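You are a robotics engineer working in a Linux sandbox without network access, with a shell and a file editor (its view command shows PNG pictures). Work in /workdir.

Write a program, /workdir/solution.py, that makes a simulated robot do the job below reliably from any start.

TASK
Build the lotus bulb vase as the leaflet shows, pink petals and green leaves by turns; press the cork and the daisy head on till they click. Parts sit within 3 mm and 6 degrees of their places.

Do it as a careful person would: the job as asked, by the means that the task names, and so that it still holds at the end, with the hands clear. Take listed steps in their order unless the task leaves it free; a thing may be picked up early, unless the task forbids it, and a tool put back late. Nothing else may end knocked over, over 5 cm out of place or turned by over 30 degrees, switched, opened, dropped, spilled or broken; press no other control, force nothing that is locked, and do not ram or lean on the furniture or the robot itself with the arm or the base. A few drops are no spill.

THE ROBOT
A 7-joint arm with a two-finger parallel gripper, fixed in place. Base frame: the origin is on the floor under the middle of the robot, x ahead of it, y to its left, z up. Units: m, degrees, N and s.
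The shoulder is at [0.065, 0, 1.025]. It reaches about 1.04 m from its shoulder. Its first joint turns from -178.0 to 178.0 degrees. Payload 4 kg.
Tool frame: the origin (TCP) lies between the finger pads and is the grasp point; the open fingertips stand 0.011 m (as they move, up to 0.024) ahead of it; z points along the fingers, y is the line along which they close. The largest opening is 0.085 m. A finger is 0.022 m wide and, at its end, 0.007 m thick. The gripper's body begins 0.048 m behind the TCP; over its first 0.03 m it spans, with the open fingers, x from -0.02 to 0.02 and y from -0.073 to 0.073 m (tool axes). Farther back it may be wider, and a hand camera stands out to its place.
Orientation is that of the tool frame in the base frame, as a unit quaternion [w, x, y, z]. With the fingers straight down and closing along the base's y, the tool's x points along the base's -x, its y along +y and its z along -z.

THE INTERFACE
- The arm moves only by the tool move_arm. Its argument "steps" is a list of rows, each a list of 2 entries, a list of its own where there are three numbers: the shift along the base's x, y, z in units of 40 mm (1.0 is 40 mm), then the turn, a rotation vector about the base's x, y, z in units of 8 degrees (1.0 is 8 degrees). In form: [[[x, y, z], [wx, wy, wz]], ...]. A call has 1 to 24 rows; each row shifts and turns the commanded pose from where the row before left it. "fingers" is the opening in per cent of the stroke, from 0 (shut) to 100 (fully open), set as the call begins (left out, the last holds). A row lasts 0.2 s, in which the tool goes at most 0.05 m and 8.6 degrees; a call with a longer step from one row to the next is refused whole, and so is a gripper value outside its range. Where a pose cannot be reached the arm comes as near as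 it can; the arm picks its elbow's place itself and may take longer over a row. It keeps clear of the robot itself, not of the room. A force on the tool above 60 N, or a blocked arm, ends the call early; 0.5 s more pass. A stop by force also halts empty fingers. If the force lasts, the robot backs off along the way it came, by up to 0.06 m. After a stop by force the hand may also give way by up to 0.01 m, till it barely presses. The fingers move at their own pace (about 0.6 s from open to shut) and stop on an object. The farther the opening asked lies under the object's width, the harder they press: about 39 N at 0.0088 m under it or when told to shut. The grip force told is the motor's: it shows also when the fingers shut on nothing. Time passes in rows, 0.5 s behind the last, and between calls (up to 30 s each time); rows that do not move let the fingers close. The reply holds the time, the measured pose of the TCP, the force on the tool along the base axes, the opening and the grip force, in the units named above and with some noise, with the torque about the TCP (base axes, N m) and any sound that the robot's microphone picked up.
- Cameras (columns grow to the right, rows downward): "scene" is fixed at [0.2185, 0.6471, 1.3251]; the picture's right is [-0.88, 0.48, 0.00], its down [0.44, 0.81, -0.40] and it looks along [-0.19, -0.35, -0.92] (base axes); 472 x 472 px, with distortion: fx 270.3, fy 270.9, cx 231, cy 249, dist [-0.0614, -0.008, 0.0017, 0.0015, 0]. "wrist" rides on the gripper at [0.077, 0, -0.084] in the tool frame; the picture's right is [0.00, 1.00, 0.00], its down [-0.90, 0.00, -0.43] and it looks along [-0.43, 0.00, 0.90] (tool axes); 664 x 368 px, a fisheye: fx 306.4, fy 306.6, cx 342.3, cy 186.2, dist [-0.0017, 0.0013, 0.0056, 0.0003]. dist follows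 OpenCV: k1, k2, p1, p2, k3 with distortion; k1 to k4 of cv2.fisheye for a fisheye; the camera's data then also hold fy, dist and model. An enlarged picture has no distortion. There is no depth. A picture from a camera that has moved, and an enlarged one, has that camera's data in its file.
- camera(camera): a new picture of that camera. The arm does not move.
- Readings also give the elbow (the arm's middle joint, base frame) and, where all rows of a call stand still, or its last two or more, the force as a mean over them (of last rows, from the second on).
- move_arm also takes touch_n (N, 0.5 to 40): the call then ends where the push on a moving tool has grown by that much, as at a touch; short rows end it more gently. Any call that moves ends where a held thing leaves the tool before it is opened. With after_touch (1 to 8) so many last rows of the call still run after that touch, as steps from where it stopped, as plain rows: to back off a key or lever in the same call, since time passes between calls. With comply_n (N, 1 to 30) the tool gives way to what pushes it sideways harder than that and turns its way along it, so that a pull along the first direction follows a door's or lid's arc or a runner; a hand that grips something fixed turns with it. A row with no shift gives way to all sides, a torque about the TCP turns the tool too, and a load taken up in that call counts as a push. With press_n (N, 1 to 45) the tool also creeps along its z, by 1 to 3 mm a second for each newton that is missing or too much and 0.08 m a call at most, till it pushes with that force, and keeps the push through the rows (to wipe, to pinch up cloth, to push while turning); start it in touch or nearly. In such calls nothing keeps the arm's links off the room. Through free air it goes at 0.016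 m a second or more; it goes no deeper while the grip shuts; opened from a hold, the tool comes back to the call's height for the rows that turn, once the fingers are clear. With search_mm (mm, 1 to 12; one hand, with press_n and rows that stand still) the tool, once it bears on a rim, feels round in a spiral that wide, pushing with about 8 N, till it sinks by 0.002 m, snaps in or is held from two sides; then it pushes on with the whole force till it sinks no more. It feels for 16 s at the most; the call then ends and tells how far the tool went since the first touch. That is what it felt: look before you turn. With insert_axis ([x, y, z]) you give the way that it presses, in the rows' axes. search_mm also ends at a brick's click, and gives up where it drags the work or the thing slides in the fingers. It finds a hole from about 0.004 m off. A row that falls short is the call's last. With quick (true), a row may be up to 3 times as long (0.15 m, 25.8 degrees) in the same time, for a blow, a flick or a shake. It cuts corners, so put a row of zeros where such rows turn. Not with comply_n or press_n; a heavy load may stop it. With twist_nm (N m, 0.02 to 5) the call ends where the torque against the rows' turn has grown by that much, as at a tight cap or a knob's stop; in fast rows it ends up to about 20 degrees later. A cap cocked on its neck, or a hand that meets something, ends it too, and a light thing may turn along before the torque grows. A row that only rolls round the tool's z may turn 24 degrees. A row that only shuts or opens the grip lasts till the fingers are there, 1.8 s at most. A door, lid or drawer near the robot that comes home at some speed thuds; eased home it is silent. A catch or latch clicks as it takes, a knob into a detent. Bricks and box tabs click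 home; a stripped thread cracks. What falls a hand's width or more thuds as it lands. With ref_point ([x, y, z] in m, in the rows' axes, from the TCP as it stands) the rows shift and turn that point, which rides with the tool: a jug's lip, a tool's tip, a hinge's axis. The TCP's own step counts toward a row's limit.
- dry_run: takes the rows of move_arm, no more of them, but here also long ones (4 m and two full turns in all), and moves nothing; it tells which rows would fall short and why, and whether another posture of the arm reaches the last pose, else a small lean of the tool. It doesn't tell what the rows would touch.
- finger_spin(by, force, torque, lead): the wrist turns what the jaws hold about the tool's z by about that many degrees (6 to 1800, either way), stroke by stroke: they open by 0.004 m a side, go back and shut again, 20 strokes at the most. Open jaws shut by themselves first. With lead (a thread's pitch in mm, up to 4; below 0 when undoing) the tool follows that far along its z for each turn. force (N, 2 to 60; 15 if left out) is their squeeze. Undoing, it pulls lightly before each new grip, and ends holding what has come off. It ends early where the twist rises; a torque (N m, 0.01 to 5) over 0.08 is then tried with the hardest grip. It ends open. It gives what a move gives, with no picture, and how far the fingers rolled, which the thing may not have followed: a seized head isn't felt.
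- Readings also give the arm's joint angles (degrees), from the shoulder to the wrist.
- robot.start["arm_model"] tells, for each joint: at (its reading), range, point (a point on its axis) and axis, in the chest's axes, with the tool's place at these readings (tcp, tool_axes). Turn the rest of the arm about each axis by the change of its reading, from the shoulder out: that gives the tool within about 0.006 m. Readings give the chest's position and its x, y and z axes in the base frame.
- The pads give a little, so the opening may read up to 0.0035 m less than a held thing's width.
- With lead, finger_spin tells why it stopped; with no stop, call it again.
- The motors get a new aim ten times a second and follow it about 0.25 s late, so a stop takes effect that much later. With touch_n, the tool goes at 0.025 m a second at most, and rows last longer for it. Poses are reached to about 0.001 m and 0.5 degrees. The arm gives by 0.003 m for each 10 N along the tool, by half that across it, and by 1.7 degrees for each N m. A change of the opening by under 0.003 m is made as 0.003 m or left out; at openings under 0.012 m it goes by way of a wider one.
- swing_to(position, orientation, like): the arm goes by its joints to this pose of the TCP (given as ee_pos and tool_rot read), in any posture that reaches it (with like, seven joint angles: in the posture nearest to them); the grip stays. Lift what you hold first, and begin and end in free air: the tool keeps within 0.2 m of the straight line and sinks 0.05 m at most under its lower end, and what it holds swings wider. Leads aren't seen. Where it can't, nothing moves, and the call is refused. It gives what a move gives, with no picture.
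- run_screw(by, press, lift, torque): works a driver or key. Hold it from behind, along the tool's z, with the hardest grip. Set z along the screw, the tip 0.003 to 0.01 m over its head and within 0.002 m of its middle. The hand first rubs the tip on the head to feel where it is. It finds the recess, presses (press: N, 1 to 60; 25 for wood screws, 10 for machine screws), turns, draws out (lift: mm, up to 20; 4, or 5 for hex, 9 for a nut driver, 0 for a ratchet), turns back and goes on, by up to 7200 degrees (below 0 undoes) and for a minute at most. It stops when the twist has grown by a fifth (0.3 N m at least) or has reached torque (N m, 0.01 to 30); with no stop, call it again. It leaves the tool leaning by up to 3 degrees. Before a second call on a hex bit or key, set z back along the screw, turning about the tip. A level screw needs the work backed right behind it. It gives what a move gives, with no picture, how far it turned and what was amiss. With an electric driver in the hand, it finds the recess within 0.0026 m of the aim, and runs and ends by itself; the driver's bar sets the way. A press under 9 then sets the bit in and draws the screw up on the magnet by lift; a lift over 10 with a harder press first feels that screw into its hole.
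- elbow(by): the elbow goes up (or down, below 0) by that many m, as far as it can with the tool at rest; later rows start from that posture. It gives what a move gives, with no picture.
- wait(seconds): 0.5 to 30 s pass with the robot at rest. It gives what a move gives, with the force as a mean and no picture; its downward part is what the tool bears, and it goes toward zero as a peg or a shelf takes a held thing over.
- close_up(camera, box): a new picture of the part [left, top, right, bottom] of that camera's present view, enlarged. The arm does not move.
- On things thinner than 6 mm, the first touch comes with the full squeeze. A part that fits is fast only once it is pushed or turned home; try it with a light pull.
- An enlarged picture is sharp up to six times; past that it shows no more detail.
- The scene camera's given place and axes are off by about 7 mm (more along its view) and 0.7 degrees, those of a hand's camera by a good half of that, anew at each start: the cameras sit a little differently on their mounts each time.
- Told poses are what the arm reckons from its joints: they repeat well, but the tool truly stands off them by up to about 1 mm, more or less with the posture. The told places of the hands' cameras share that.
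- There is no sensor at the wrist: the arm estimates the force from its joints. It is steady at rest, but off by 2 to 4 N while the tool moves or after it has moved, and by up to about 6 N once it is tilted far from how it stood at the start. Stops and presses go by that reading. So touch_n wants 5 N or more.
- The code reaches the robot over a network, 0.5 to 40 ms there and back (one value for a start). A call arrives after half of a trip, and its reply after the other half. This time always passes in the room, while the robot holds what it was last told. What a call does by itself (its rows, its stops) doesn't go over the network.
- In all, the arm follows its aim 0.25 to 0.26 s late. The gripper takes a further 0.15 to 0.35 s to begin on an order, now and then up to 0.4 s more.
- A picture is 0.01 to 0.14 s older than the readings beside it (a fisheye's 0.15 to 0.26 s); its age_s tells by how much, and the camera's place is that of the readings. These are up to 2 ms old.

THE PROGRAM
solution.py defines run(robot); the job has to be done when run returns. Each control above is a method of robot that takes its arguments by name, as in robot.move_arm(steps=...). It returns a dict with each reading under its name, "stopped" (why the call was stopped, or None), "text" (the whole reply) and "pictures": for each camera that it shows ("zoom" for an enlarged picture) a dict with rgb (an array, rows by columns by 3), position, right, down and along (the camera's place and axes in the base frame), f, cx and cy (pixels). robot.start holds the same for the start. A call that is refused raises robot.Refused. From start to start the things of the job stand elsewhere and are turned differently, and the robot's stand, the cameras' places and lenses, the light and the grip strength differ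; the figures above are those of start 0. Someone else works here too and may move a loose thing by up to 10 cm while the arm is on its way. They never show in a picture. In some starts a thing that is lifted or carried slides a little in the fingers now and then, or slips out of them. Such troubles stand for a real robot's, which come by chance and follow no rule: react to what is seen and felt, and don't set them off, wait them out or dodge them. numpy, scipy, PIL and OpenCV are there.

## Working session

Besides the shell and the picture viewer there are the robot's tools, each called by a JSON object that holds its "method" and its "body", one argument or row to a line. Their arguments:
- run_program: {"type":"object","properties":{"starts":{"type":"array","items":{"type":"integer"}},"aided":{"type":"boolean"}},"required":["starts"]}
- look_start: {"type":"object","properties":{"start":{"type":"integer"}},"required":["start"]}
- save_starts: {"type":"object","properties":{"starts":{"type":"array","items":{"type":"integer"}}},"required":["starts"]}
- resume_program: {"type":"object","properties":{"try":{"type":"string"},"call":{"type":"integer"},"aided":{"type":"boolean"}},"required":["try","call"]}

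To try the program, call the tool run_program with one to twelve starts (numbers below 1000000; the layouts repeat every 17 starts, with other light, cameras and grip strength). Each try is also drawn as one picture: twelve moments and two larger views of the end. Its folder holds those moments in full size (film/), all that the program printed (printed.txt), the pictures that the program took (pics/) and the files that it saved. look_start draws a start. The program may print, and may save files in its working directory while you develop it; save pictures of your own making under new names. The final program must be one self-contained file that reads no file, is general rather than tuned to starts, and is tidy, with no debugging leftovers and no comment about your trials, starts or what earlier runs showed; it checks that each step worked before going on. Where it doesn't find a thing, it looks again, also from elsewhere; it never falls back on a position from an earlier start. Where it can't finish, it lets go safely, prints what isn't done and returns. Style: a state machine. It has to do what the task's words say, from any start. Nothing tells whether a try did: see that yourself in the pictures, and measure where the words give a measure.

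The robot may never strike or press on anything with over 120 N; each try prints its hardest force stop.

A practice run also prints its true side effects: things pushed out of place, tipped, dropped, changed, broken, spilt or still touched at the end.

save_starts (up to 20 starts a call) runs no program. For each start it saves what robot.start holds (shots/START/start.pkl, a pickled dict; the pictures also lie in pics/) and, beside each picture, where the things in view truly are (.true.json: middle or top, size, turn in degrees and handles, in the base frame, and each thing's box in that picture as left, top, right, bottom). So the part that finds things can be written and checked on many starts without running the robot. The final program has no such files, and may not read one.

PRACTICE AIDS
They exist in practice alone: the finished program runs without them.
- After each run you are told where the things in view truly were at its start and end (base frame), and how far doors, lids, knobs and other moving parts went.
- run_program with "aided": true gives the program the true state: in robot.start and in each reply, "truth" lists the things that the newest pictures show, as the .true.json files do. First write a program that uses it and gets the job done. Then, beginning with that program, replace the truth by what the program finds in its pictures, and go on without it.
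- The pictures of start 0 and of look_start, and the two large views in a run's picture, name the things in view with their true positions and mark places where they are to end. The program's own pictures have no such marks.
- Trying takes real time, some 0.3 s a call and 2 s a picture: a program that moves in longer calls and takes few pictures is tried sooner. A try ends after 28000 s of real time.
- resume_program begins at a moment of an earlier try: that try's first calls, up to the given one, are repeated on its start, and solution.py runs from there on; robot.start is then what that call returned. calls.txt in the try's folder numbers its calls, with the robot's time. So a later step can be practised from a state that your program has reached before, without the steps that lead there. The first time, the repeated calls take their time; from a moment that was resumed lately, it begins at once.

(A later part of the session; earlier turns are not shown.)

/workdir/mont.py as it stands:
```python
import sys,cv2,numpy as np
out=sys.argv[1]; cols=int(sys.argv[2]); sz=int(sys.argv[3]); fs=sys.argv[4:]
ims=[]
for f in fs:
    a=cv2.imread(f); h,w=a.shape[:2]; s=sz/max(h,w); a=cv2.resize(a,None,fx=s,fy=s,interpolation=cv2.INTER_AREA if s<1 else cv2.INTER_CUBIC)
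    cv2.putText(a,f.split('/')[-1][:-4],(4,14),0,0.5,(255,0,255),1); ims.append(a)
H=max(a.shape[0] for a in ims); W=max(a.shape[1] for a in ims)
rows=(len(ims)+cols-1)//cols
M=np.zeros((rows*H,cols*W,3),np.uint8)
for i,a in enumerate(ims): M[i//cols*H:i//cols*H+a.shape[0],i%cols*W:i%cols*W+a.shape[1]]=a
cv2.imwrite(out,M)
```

```bash
cd /workdir
r=runs/013_start1; python3 mont.py tmp/m.png 3 520 $r/o006_pick.jpg $r/o007_hover.jpg $r/o008_in.jpg $r/o012_pick.jpg $r/o019_hover.jpg $r/o020_in.jpg
```

```text
(no output)
```

View /workdir/tmp/m.png

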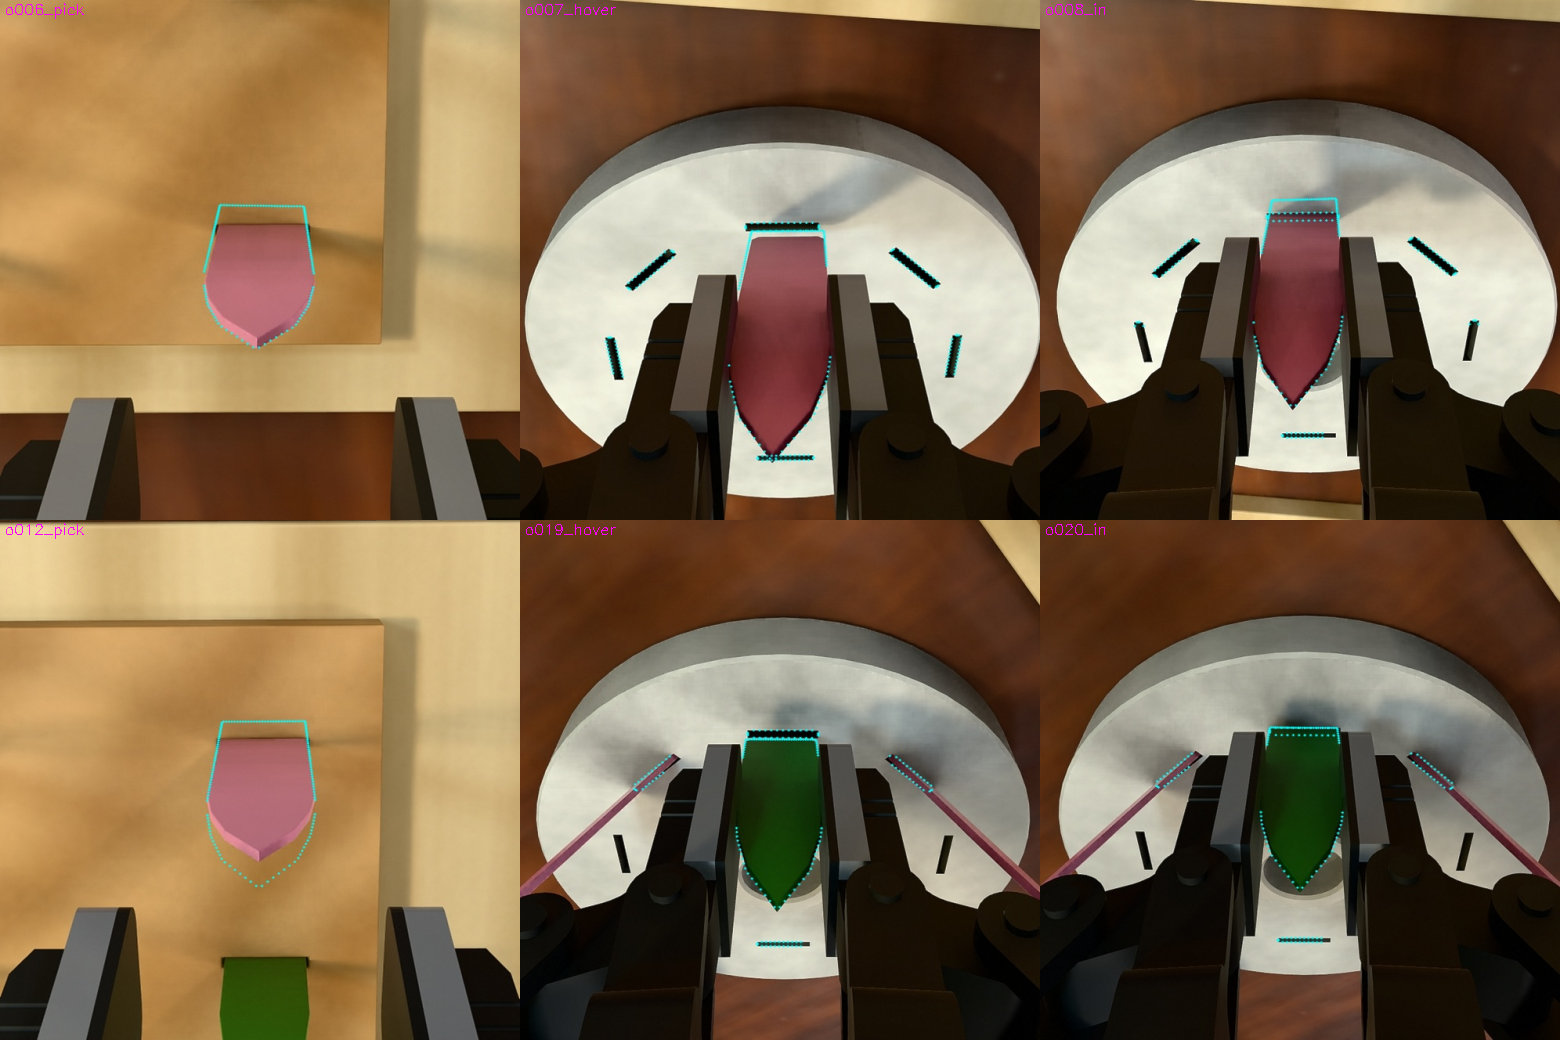

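```bash
cd /workdir; ls; ls src dev runs
```

```text
__pycache__
build.sh
cal0.py
cal1.py
dev
kin.py
lib0.py
mont.py
pics
prof0.py
runs
shots
solution.py
src
start0
t.py
tmp
vis0.py
dev:
hooks.py
stick_test.py

runs:
002_start1
003_start5
004_start5
005_start5
006_start1
008_start1
009_start1
009_start14
010_start0
010_start9
011_start13
012_start3
013_start1

src:
10_geometry.py
20_arm.py
30_camera.py
40_shapes.py
```

```bash
cd /workdir; cat src/10_geometry.py src/20_arm.py
```

```text
"""Builds the lotus bulb vase: ring, bulb, ring, cork, petals, leaves, stem, daisy head.

Every part is found in the hand camera's pictures by fitting its known outline, is looked at again
in the fingers, and is checked in its place before the next one is fetched.  Lengths are in metres
and angles in degrees; a pose is a 4 x 4 matrix.
"""
import cv2
import numpy as np
from scipy import ndimage
from scipy.optimize import least_squares
from scipy.spatial.transform import Rotation

MM = 0.001
UP = np.array([0.0, 0.0, 1.0])


class Setback(Exception):
    """A step did not work; the state machine looks again and retries."""


# ---------------------------------------------------------------------------------- geometry

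def unit(v):
    v = np.asarray(v, float)
    return v / np.maximum(np.linalg.norm(v, axis=-1, keepdims=True), 1e-12)


def length(v):
    return np.linalg.norm(v, axis=-1)


def wrap(degrees):
    return (degrees + 180.0) % 360.0 - 180.0


def heading(degrees):
    a = np.radians(degrees)
    return np.stack([np.cos(a), np.sin(a), 0 * a], -1)


def azimuth(v):
    return np.degrees(np.arctan2(v[..., 1], v[..., 0]))


def between(a, b):
    return np.degrees(np.arccos(np.clip((unit(a) * unit(b)).sum(-1), -1, 1)))


def tipped(towards, degrees):
    """The upward direction, tipped by some degrees towards an azimuth."""
    a = np.radians(degrees)
    return np.cos(a) * UP + np.sin(a) * heading(towards)


def spin(vector):
    return Rotation.from_rotvec(vector).as_matrix()


def turn(axis, degrees):
    return spin(unit(axis) * np.radians(degrees))


def turn_of(matrix):
    return Rotation.from_matrix(matrix).as_rotvec()


def swing(a, b):
    """The shortest turn that brings direction a onto direction b."""
    axis = np.cross(a, b)
    if length(axis) < 1e-9:
        axis = np.cross(a, [0.6, 0.8, 0.1])
    return turn(axis, between(a, b))


def frame(rotation=np.eye(3), origin=(0.0, 0.0, 0.0)):
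    pose = np.eye(4)
    pose[:3, :3], pose[:3, 3] = rotation, origin
    return pose


def inverse(pose):
    return frame(pose[:3, :3].T, -pose[:3, :3].T @ pose[:3, 3])


def place(pose, points):
    return np.asarray(points) @ pose[:3, :3].T + pose[:3, 3]


def shifted(pose, by):
    return frame(pose[:3, :3], pose[:3, 3] + by)


def origin(pose):
    return pose[..., :3, 3]


def axis_of(pose):
    return pose[..., :3, 2]


def tilt_of(pose):
    return between(axis_of(pose), UP)


def gap(a, b):
    """Distance and angle between two poses."""
    return length(origin(a) - origin(b)), np.degrees(length(turn_of(a[:3, :3].T @ b[:3, :3])))


def hand_turn(yaw, back=UP):
    """The hand with its camera side towards `yaw`, then leaned until its back end points along `back`."""
    side = heading(yaw)
    return swing(UP, back) @ np.stack([side, np.cross(side, UP), -UP], 1)


def hand_yaw(pose):
    return azimuth(swing(-axis_of(pose), UP) @ pose[:3, 0])


def hand_at(rotation, point, ahead, aside=0.0):
    """The hand's pose that has `point` this far ahead of the TCP and towards the camera side."""
    return frame(rotation, point - ahead * rotation[:, 2] - aside * rotation[:, 0])


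# --------------------------------------------------------------------------------------- arm

STROKE = 0.085
STILL = [[0.0, 0.0, 0.0], [0.0, 0.0, 0.0]]


def fingertip(opening):
    """How far the fingertips stand ahead of the TCP."""
    return np.sqrt(0.057 ** 2 - (opening / 2 - 0.0047) ** 2) - 0.0327


def hand_boxes(opening):
    """The hand as boxes in the tool frame: their middles and half sizes.  The first two are the pads."""
    h, tip = opening / 2 / MM, fingertip(opening) / MM
    elbow_y, elbow_z = 0.5 * (h + 32 + 66), 0.5 * (tip - 42 - 62)
    pairs = [(11, h, h + 7, tip - 37.5, tip),
             (8.5, h + 7, h + 13, tip - 40, tip - 5),
             (14, h, h + 22, tip - 58, tip - 36),
             (14, h + 20, h + 33, tip - 58, tip - 42),
             (17, h + 20, max(elbow_y, h + 30), elbow_z - 12, tip - 52),
             (19, 10, 68, -92, elbow_z - 8),
             (18, 0.5 * h, h + 20, -62, tip - 55)]
    spans = [s for x, y0, y1, z0, z1 in pairs for s in ((-x, x, y0, y1, z0, z1), (-x, x, -y1, -y0, z0, z1))]
    spans += [(-16, 16, -42, 42, -105, -48), (-37.5, 37.5, -24, 24, -150, -104), (-24, 24, -37.5, 37.5, -150, -104),
              (-54, -30, -18, 18, -121, -85), (62, 99, -15, 15, -117, -84), (35, 65, -8, 8, -128, -104),
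              (30, 80, -47, 47, -168, -140), (-42, 42, -42, 42, -355, -150)]
    spans = np.array(spans).reshape(-1, 3, 2) * MM
    return spans.mean(2), np.abs(np.diff(spans, axis=2)[..., 0]) / 2


class Arm:
    """Sends rows, and keeps the latest readings and the pose that the motors aim at."""

    def __init__(self, robot):
        self.robot = robot
        model = robot.start["arm_model"]
        joints = np.array(model["point"])
        self.shoulder = np.array(robot.start["chest position"]) + [joints[0, 0], joints[0, 1], joints[1, 2]]
        self.links = length(joints[3] - joints[1]), length(joints[5] - joints[3]), length(model["tcp"] - joints[5])
        self.take(robot.start)
        self.aim = self.pose

    def take(self, reply):
        w, x, y, z = reply["tool_rot"]
        self.pose = frame(Rotation.from_quat([x, y, z, w]).as_matrix(), reply["ee_pos"])
        self.opening = reply["grip_width"]
        self.squeeze = reply["grasp_force"]
        self.force = np.array(reply["ft_force"])
        self.joints = np.array(reply["joint angles"])
        self.stopped = reply["stopped"]
        self.text = reply["text"]

    def send(self, rows, **options):
        self.take(self.robot.move_arm(steps=rows, **options))

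    def follow(self, poses, step=0.035, **options):
        """Goes through the poses in straight lines; False if the arm was stopped on the way."""
        rows, last = [], self.aim
        for pose in poses:
            shift = origin(pose) - origin(last)
            rotation = np.degrees(turn_of(pose[:3, :3] @ last[:3, :3].T))
            count = int(max(length(shift) / step, length(rotation) / 7.0)) + 1
            rows += [[(shift / count / 0.04).tolist(), (rotation / count / 8.0).tolist()]] * count
            last = pose
        for first in range(0, len(rows), 24):
            self.send(rows[first:first + 24], **options)
            if self.stopped:
                self.aim = self.pose
                return False
        distance, angle = gap(last, self.pose)
        if distance > 3 * MM or angle > 1.5:
            self.aim = self.pose
        else:
            miss = turn_of(self.pose[:3, :3] @ last[:3, :3].T)
            self.aim = frame(spin(0.4 * miss) @ last[:3, :3], origin(last) + 0.4 * (origin(self.pose) - origin(last)))
        return True

    def settle(self, pose, tolerance, point=(0.0, 0.0, 0.0), along=None, tries=10):
        """Nudges the sticking joints until a point of the hand is where `pose` puts it, except `along`."""
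        for _ in range(tries):
            miss = place(self.pose, point) - place(pose, point)
            if along is not None:
                miss -= 0.7 * along * (miss @ along)
            if length(miss) < tolerance and gap(self.pose, pose)[1] < 0.7:
                return True
            if not self.follow([pose]):
                break
        return False

    def grip(self, opening):
        self.send([STILL] * 3, fingers=float(np.clip(100 * opening / STROKE, 0, 100)))

    def rest(self):
        self.take(self.robot.wait(seconds=0.5))

    def posture(self, poses):
        """For hand poses, with the elbow up: elbow and wrist places, their bends, and the last joint's angle."""
        upper, fore, hand = self.links
        z = axis_of(poses)
        wrist = origin(poses) - hand * z
        offset = wrist - self.shoulder
        outward = unit(offset * [1, 1, 0])
        bend = np.arccos(np.clip((length(offset) ** 2 - upper ** 2 - fore ** 2) / (2 * upper * fore), -1, 1))
        raised = np.radians(between(offset, UP)) - np.arctan2(fore * np.sin(bend), upper + fore * np.cos(bend))
        elbow = self.shoulder + upper * (np.sin(raised)[..., None] * outward + np.cos(raised)[..., None] * UP)
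        forearm = unit(wrist - elbow)
        hinge = unit(np.cross(forearm, z))
        side = poses[..., :3, 0]
        roll = np.degrees(np.arctan2((side * hinge).sum(-1), (side * np.cross(z, hinge)).sum(-1)))
        return elbow, wrist, np.degrees(bend), between(forearm, z), roll

    def ease(self, poses):
        """Degrees that the joints have to spare at these poses; below zero a pose is out of reach."""
        _, _, bend, flex, roll = self.posture(poses)
        return np.min([bend - 18, 138 - bend, flex - 14, 110 - flex, 182 - np.abs(roll)], 0)
```

```bash
cd /workdir; cat src/30_camera.py src/40_shapes.py
```

```text
# ------------------------------------------------------------------------------------ camera

NOMINAL_MOUNT = frame(np.stack([[0, 1, 0], unit([-0.9026, 0, -0.4305]), unit([-0.4305, 0, 0.9026])], 1),
                      [0.0767, 0.0, -0.0846])


class Camera:
    """The hand camera.  Its place on the hand is refined by `calibrate`."""

    def __init__(self, arm):
        self.arm = arm
        self.mount = NOMINAL_MOUNT
        self.lens = arm.robot.start["pictures"]["wrist"]

    def pixels(self, points):
        """Fisheye pixels of points given in the camera's axes."""
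        radius = np.maximum(length(points[..., :2]), 1e-9)
        angle = np.arctan2(radius, points[..., 2])
        bent = angle * np.polyval(list(self.lens["dist"][::-1]) + [1], angle ** 2)
        return self.lens["f"] * points[..., :2] * (bent / radius)[..., None] + [self.lens["cx"], self.lens["cy"]]

    def wide(self):
        return Shot(self, self.arm.robot.camera(camera="wrist")["pictures"]["wrist"])

    def zoom(self, point, radius):
        """An enlarged picture of what lies within `radius` of a point."""
        seen = place(inverse(self.arm.pose @ self.mount), point)
        height, width = self.lens["rgb"].shape[:2]
        half = int(np.clip(self.lens["f"] * np.arctan(radius / length(seen)), 45, height // 2))
        u, v = np.clip(self.pixels(seen), half, [width - half, height - half]).astype(int).tolist()
        reply = self.arm.robot.close_up(camera="wrist", box=[u - half, v - half, u + half, v + half])
        return Shot(self, reply["pictures"]["zoom"])

    def calibrate(self, shots, sightings):
        """Finds the mount with which all sightings of one level thing agree; returns the thing's pose."""
        seen = [inverse(shot.pose) @ pose for shot, pose in zip(shots, sightings)]

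        def unpack(x):
            return NOMINAL_MOUNT @ frame(spin(x[3:6]), x[:3]), frame(spin(x[9] * UP), x[6:9])

        def misfit(x):
            mount, thing = unpack(x)
            misses = [inverse(thing) @ shot.hand @ mount @ pose for shot, pose in zip(shots, seen)]
            return np.concatenate([np.r_[origin(m), 0.08 * turn_of(m[:3, :3])] for m in misses] + [0.02 * x[:3]]) / MM

        guess = np.r_[np.zeros(6), origin(sightings[0]), np.radians(azimuth(sightings[0][:3, 0]))]
        result = least_squares(misfit, guess, loss="soft_l1", f_scale=0.4, x_scale=MM)
        if np.std(result.fun) > 0.6:
            raise Setback("the views of the disc disagree")
        self.mount, thing = unpack(result.x)
        return thing


class Shot:
    """One picture, with the hand's pose and opening at the time."""

    def __init__(self, camera, picture):
        self.camera = camera
        self.rgb = np.asarray(picture["rgb"])
        self.image = cv2.GaussianBlur(self.rgb.astype(np.float32), (0, 0), 0.9)
        self.size = np.array(self.rgb.shape[1::-1])
        self.fisheye = picture.get("model") == "fisheye"
        self.focal, self.centre = picture["f"], np.array([picture["cx"], picture["cy"]])
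        told = np.stack([picture["right"], picture["down"], picture["along"]], 1)
        self.hand = frame(spin(turn_of(told @ NOMINAL_MOUNT[:3, :3].T)), origin(camera.arm.pose))
        self.opening = camera.arm.opening

    @property
    def pose(self):
        return self.hand @ self.camera.mount

    @property
    def eye(self):
        return origin(self.pose)

    def project(self, points):
        seen = place(inverse(self.pose), points)
        if self.fisheye:
            return self.camera.pixels(seen)
        return self.focal * seen[..., :2] / np.maximum(seen[..., 2:], 1e-4) + self.centre

    def ray(self, pixels):
        flat = (np.asarray(pixels, float) - self.centre) / self.focal
        if self.fisheye:
            angle = np.maximum(length(flat), 1e-9)[..., None]
            flat = flat * np.tan(np.minimum(angle, 1.5)) / angle
        return unit(np.concatenate([flat, np.ones_like(flat[..., :1])], -1) @ self.pose[:3, :3].T)

    def at_height(self, pixels, height):
        ray = self.ray(pixels)
        return self.eye + ray * (height - self.eye[2]) / np.minimum(ray[..., 2:], -1e-3)

    def scale(self, point):
        """Pixels per metre at a point."""
        return self.focal / length(point - self.eye)

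    def sample(self, pixels, image=None):
        image = self.image if image is None else image
        flat = pixels.reshape(-1, 2).astype(np.float32)
        grid = np.pad(flat, ((0, -len(flat) % 512), (0, 0))).reshape(-1, 512, 2)
        values = cv2.remap(image, grid, None, cv2.INTER_LINEAR, borderMode=cv2.BORDER_REPLICATE)
        return values.reshape((-1,) + image.shape[2:])[:len(flat)].reshape(pixels.shape[:-1] + image.shape[2:])

    def sees(self, points, margin=0.7 * MM):
        """Which points are inside the picture and not behind the fingers."""
        pixels = self.project(points)
        middles, halves = hand_boxes(self.opening)
        near = middles[:, 2] > -0.08
        eye = origin(self.camera.mount)
        ray = (place(inverse(self.hand), points) - eye)[:, None] + 1e-12
        low = (middles[near] - halves[near] - margin - eye) / ray
        high = (middles[near] + halves[near] + margin - eye) / ray
        enter, leave = np.minimum(low, high).max(2), np.maximum(low, high).min(2)
        hidden = ((enter < leave) & (enter < 1) & (leave > 0)).any(1)
        return ~hidden & (pixels > 4).all(1) & (pixels < self.size - 5).all(1)

    def edges(self, points, outwards, reach, tint=None):
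        """The strongest edge near each point, searched across the outline: pixel, normal and strength."""
        pixels = self.project(points)
        normal = unit(outwards)
        offsets = np.arange(-reach - 1, reach + 1.01, 0.5)
        line = pixels[:, None] + offsets[:, None] * normal[:, None]
        beside = 1.5 * normal[:, None, ::-1] * [1, -1]
        colours = (self.sample(line - beside) + self.sample(line) + self.sample(line + beside)) / 3
        if tint is None:
            slope = length(colours[:, 2:] - colours[:, :-2])
        else:
            likeness = 100 * tint(colours)
            slope = np.maximum(likeness[:, :-2] - likeness[:, 2:], 0)
        offsets = offsets[1:-1]
        peaks = (slope[:, 1:-1] >= slope[:, :-2]) & (slope[:, 1:-1] >= slope[:, 2:])
        merit = np.sqrt(slope[:, 1:-1]) * peaks * np.exp(-0.5 * (offsets[1:-1] / reach) ** 2)
        best, rows = np.argmax(merit, 1) + 1, np.arange(len(points))
        before, top, after = slope[rows, best - 1], slope[rows, best], slope[rows, best + 1]
        offset = offsets[best] + 0.5 * np.clip(0.5 * (before - after) / np.minimum(before - 2 * top + after, -1e-6), -1, 1)
        return pixels + offset[:, None] * normal, normal, top * (merit.max(1) > 0)

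    def outline(self, shape, pose):
        """The shape's visible edge points in its own frame, and the picture directions across them."""
        points, tangents, outwards = shape.outline(place(inverse(pose), self.eye))
        seen = self.sees(place(pose, points))
        points, tangents, outwards = points[seen], tangents[seen], outwards[seen]
        pixels = self.project(place(pose, points))
        along = unit(self.project(place(pose, points + 1e-4 * tangents)) - pixels)
        across = along[:, ::-1] * [1, -1]
        side = ((self.project(place(pose, points + 1e-4 * outwards)) - pixels) * across).sum(1)
        return points, across * np.where(side < 0, -1, 1)[:, None]


def fit(shape, guess, shots, slack, reaches=(2.0, 1.0, 0.5, 0.3)):
    """Moves a shape until its outline lies on the pictures' edges.

    `slack` is how far the guess may be off: mm along the base's axes, then degrees about the shape's.
    `reaches` are the search widths in mm.  Returns the pose and the share of the outline that was found.
    """
    pose = guess
    stiffness = 1 / np.r_[np.multiply(slack[:3], MM), np.radians(slack[3:])] ** 2
    nudges = [frame(origin=d) for d in 1e-5 * np.eye(3)] + [frame(spin(d)) for d in 1e-5 * np.eye(3)]
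    support = 0.0
    for reach in reaches:
        found, total = [], 0
        for shot in shots:
            points, across = shot.outline(shape, pose)
            total += len(points)
            if len(points):
                scale = shot.scale(origin(pose)) * MM
                pixels, normal, strength = shot.edges(place(pose, points), across, max(reach * scale, 2.5),
                                                      shape.tint if reach > 0.6 else None)
                keep = strength > 3.0
                found.append((shot, points[keep], pixels[keep], normal[keep], scale))
        if sum(len(f[1]) for f in found) < 12:
            return guess, 0.0

        def misses(at):
            return np.concatenate([((shot.project(place(at, points)) - pixels) * normal).sum(1) / max(scale, 4.0)
                                   for shot, points, pixels, normal, scale in found])

        miss = misses(pose)
        moved = [shifted(pose, origin(n)) for n in nudges[:3]] + [pose @ n for n in nudges[3:]]
        slopes = np.stack([(misses(m) - miss) / 1e-5 for m in moved], 1)
        drift = np.r_[origin(pose) - origin(guess), turn_of(guess[:3, :3].T @ pose[:3, :3])]
        step = np.zeros(6)
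        for spread in reach * np.array([0.8, 0.5, 0.3, 0.2, 0.2]):
            weight = 0.1 / spread ** 2 / (1 + ((miss + slopes @ step) / spread) ** 2) ** 2
            step = -np.linalg.solve(slopes.T @ (slopes * weight[:, None]) + np.diag(stiffness),
                                    slopes.T @ (weight * miss) + stiffness * drift)
        pose = frame(pose[:3, :3] @ spin(step[3:]), origin(pose) + step[:3])
        support = np.sum(np.abs(miss + slopes @ step) < 0.2) / total
    return pose, support


# ------------------------------------------------------------------------------------ shapes
# Sizes are given in mm.  `outline(eye)` returns the edge points seen from a place in the shape's own
# frame, their tangents, and directions that point out of the shape.

def pinkness(rgb):
    return (0.5 * (rgb[..., 0] + rgb[..., 2]) - rgb[..., 1]) / (rgb.mean(-1) + 10)


def greenness(rgb):
    return (rgb[..., 1] - 0.7 * rgb[..., 0] - 0.3 * rgb[..., 2]) / (rgb.mean(-1) + 10)


def darkness(rgb):
    return -np.log(rgb.mean(-1) + 20)


def line(a, b, outward, spacing):
    count = max(1, int(length(b - a) / spacing))
    share = (np.arange(count)[:, None] + 0.5) / count
    return a + share * (b - a), np.tile(unit(b - a), (count, 1)), np.tile(outward, (count, 1))


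def circle(radius, height, spacing):
    outward = heading(np.linspace(0, 360, max(12, int(2 * np.pi * radius / spacing)), endpoint=False))
    return radius * outward + height * UP, np.cross(UP, outward), outward


def joined(pieces):
    return [np.concatenate(column) for column in zip(*pieces)]


class Stick:
    """A petal or leaf: x across its width, y through its thickness, z from its foot to its tip."""

    def __init__(self, size, tint):
        self.size, self.tint = size * MM, tint
        side = [(9, 0), (9, size - 32), (7.8, size - 21), (5.5, size - 10.5)]
        corners = side + [(0, size)] + [(-x, z) for x, z in side[::-1]]
        self.corners = np.array([(x, 0, z) for x, z in corners]) * MM
        self.balls = np.array([(x, 0, z, 2.5) for z in np.arange(2, size, 6) for x in (-7, 0, 7)
                               if x == 0 or z < size - 14]) * MM

    def outline(self, eye):
        front = np.array([0, np.sign(eye[1]) * MM, 0])
        pieces = []
        for a, b in zip(self.corners, np.roll(self.corners, -1, 0)):
            outward = unit(np.cross([0, 1, 0], b - a))
            face = -front if outward @ (eye - a) > 0 else front
            pieces.append(line(a + face, b + face, outward, 0.6 * MM if a[2] == b[2] else 1.5 * MM))
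        return joined(pieces)


class Disc:
    """The slotted disc; its origin is the middle of its top face, with a slot on its x axis."""
    RADIUS, THICKNESS, HUB, SLOT_RADIUS, SLANT = 75 * MM, 20 * MM, 8 * MM, 50 * MM, 20.0
    tint = staticmethod(darkness)

    def __init__(self, slots=range(8)):
        pieces = []
        for slot in slots:
            out, along = heading(45.0 * slot), heading(45.0 * slot + 90)
            middle, half_width, half_length = 50.02 * MM * out, 1.32 * MM, 9.33 * MM
            for sign in (-1, 1):
                side, end = middle + sign * half_width * out, middle + sign * half_length * along
                pieces.append(line(side - 8.5 * MM * along, side + 8.5 * MM * along, sign * out, 1.5 * MM))
                pieces.append(line(end - 0.6 * MM * out, end + 0.6 * MM * out, sign * along, 0.39 * MM))
        self.edges = joined(pieces)

    def outline(self, eye):
        return self.edges

    @classmethod
    def mouth(cls, disc, slot):
        """A stick's pose with its foot in the mouth of a slot; its y axis points outwards."""
        out = heading(45.0 * slot)
        axis = tipped(45.0 * slot, cls.SLANT)
        across = np.cross(out, UP)
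        return disc @ frame(np.stack([across, np.cross(axis, across), axis], 1), cls.SLOT_RADIUS * out)


PETAL, LEAF = Stick(88, pinkness), Stick(66, greenness)
```

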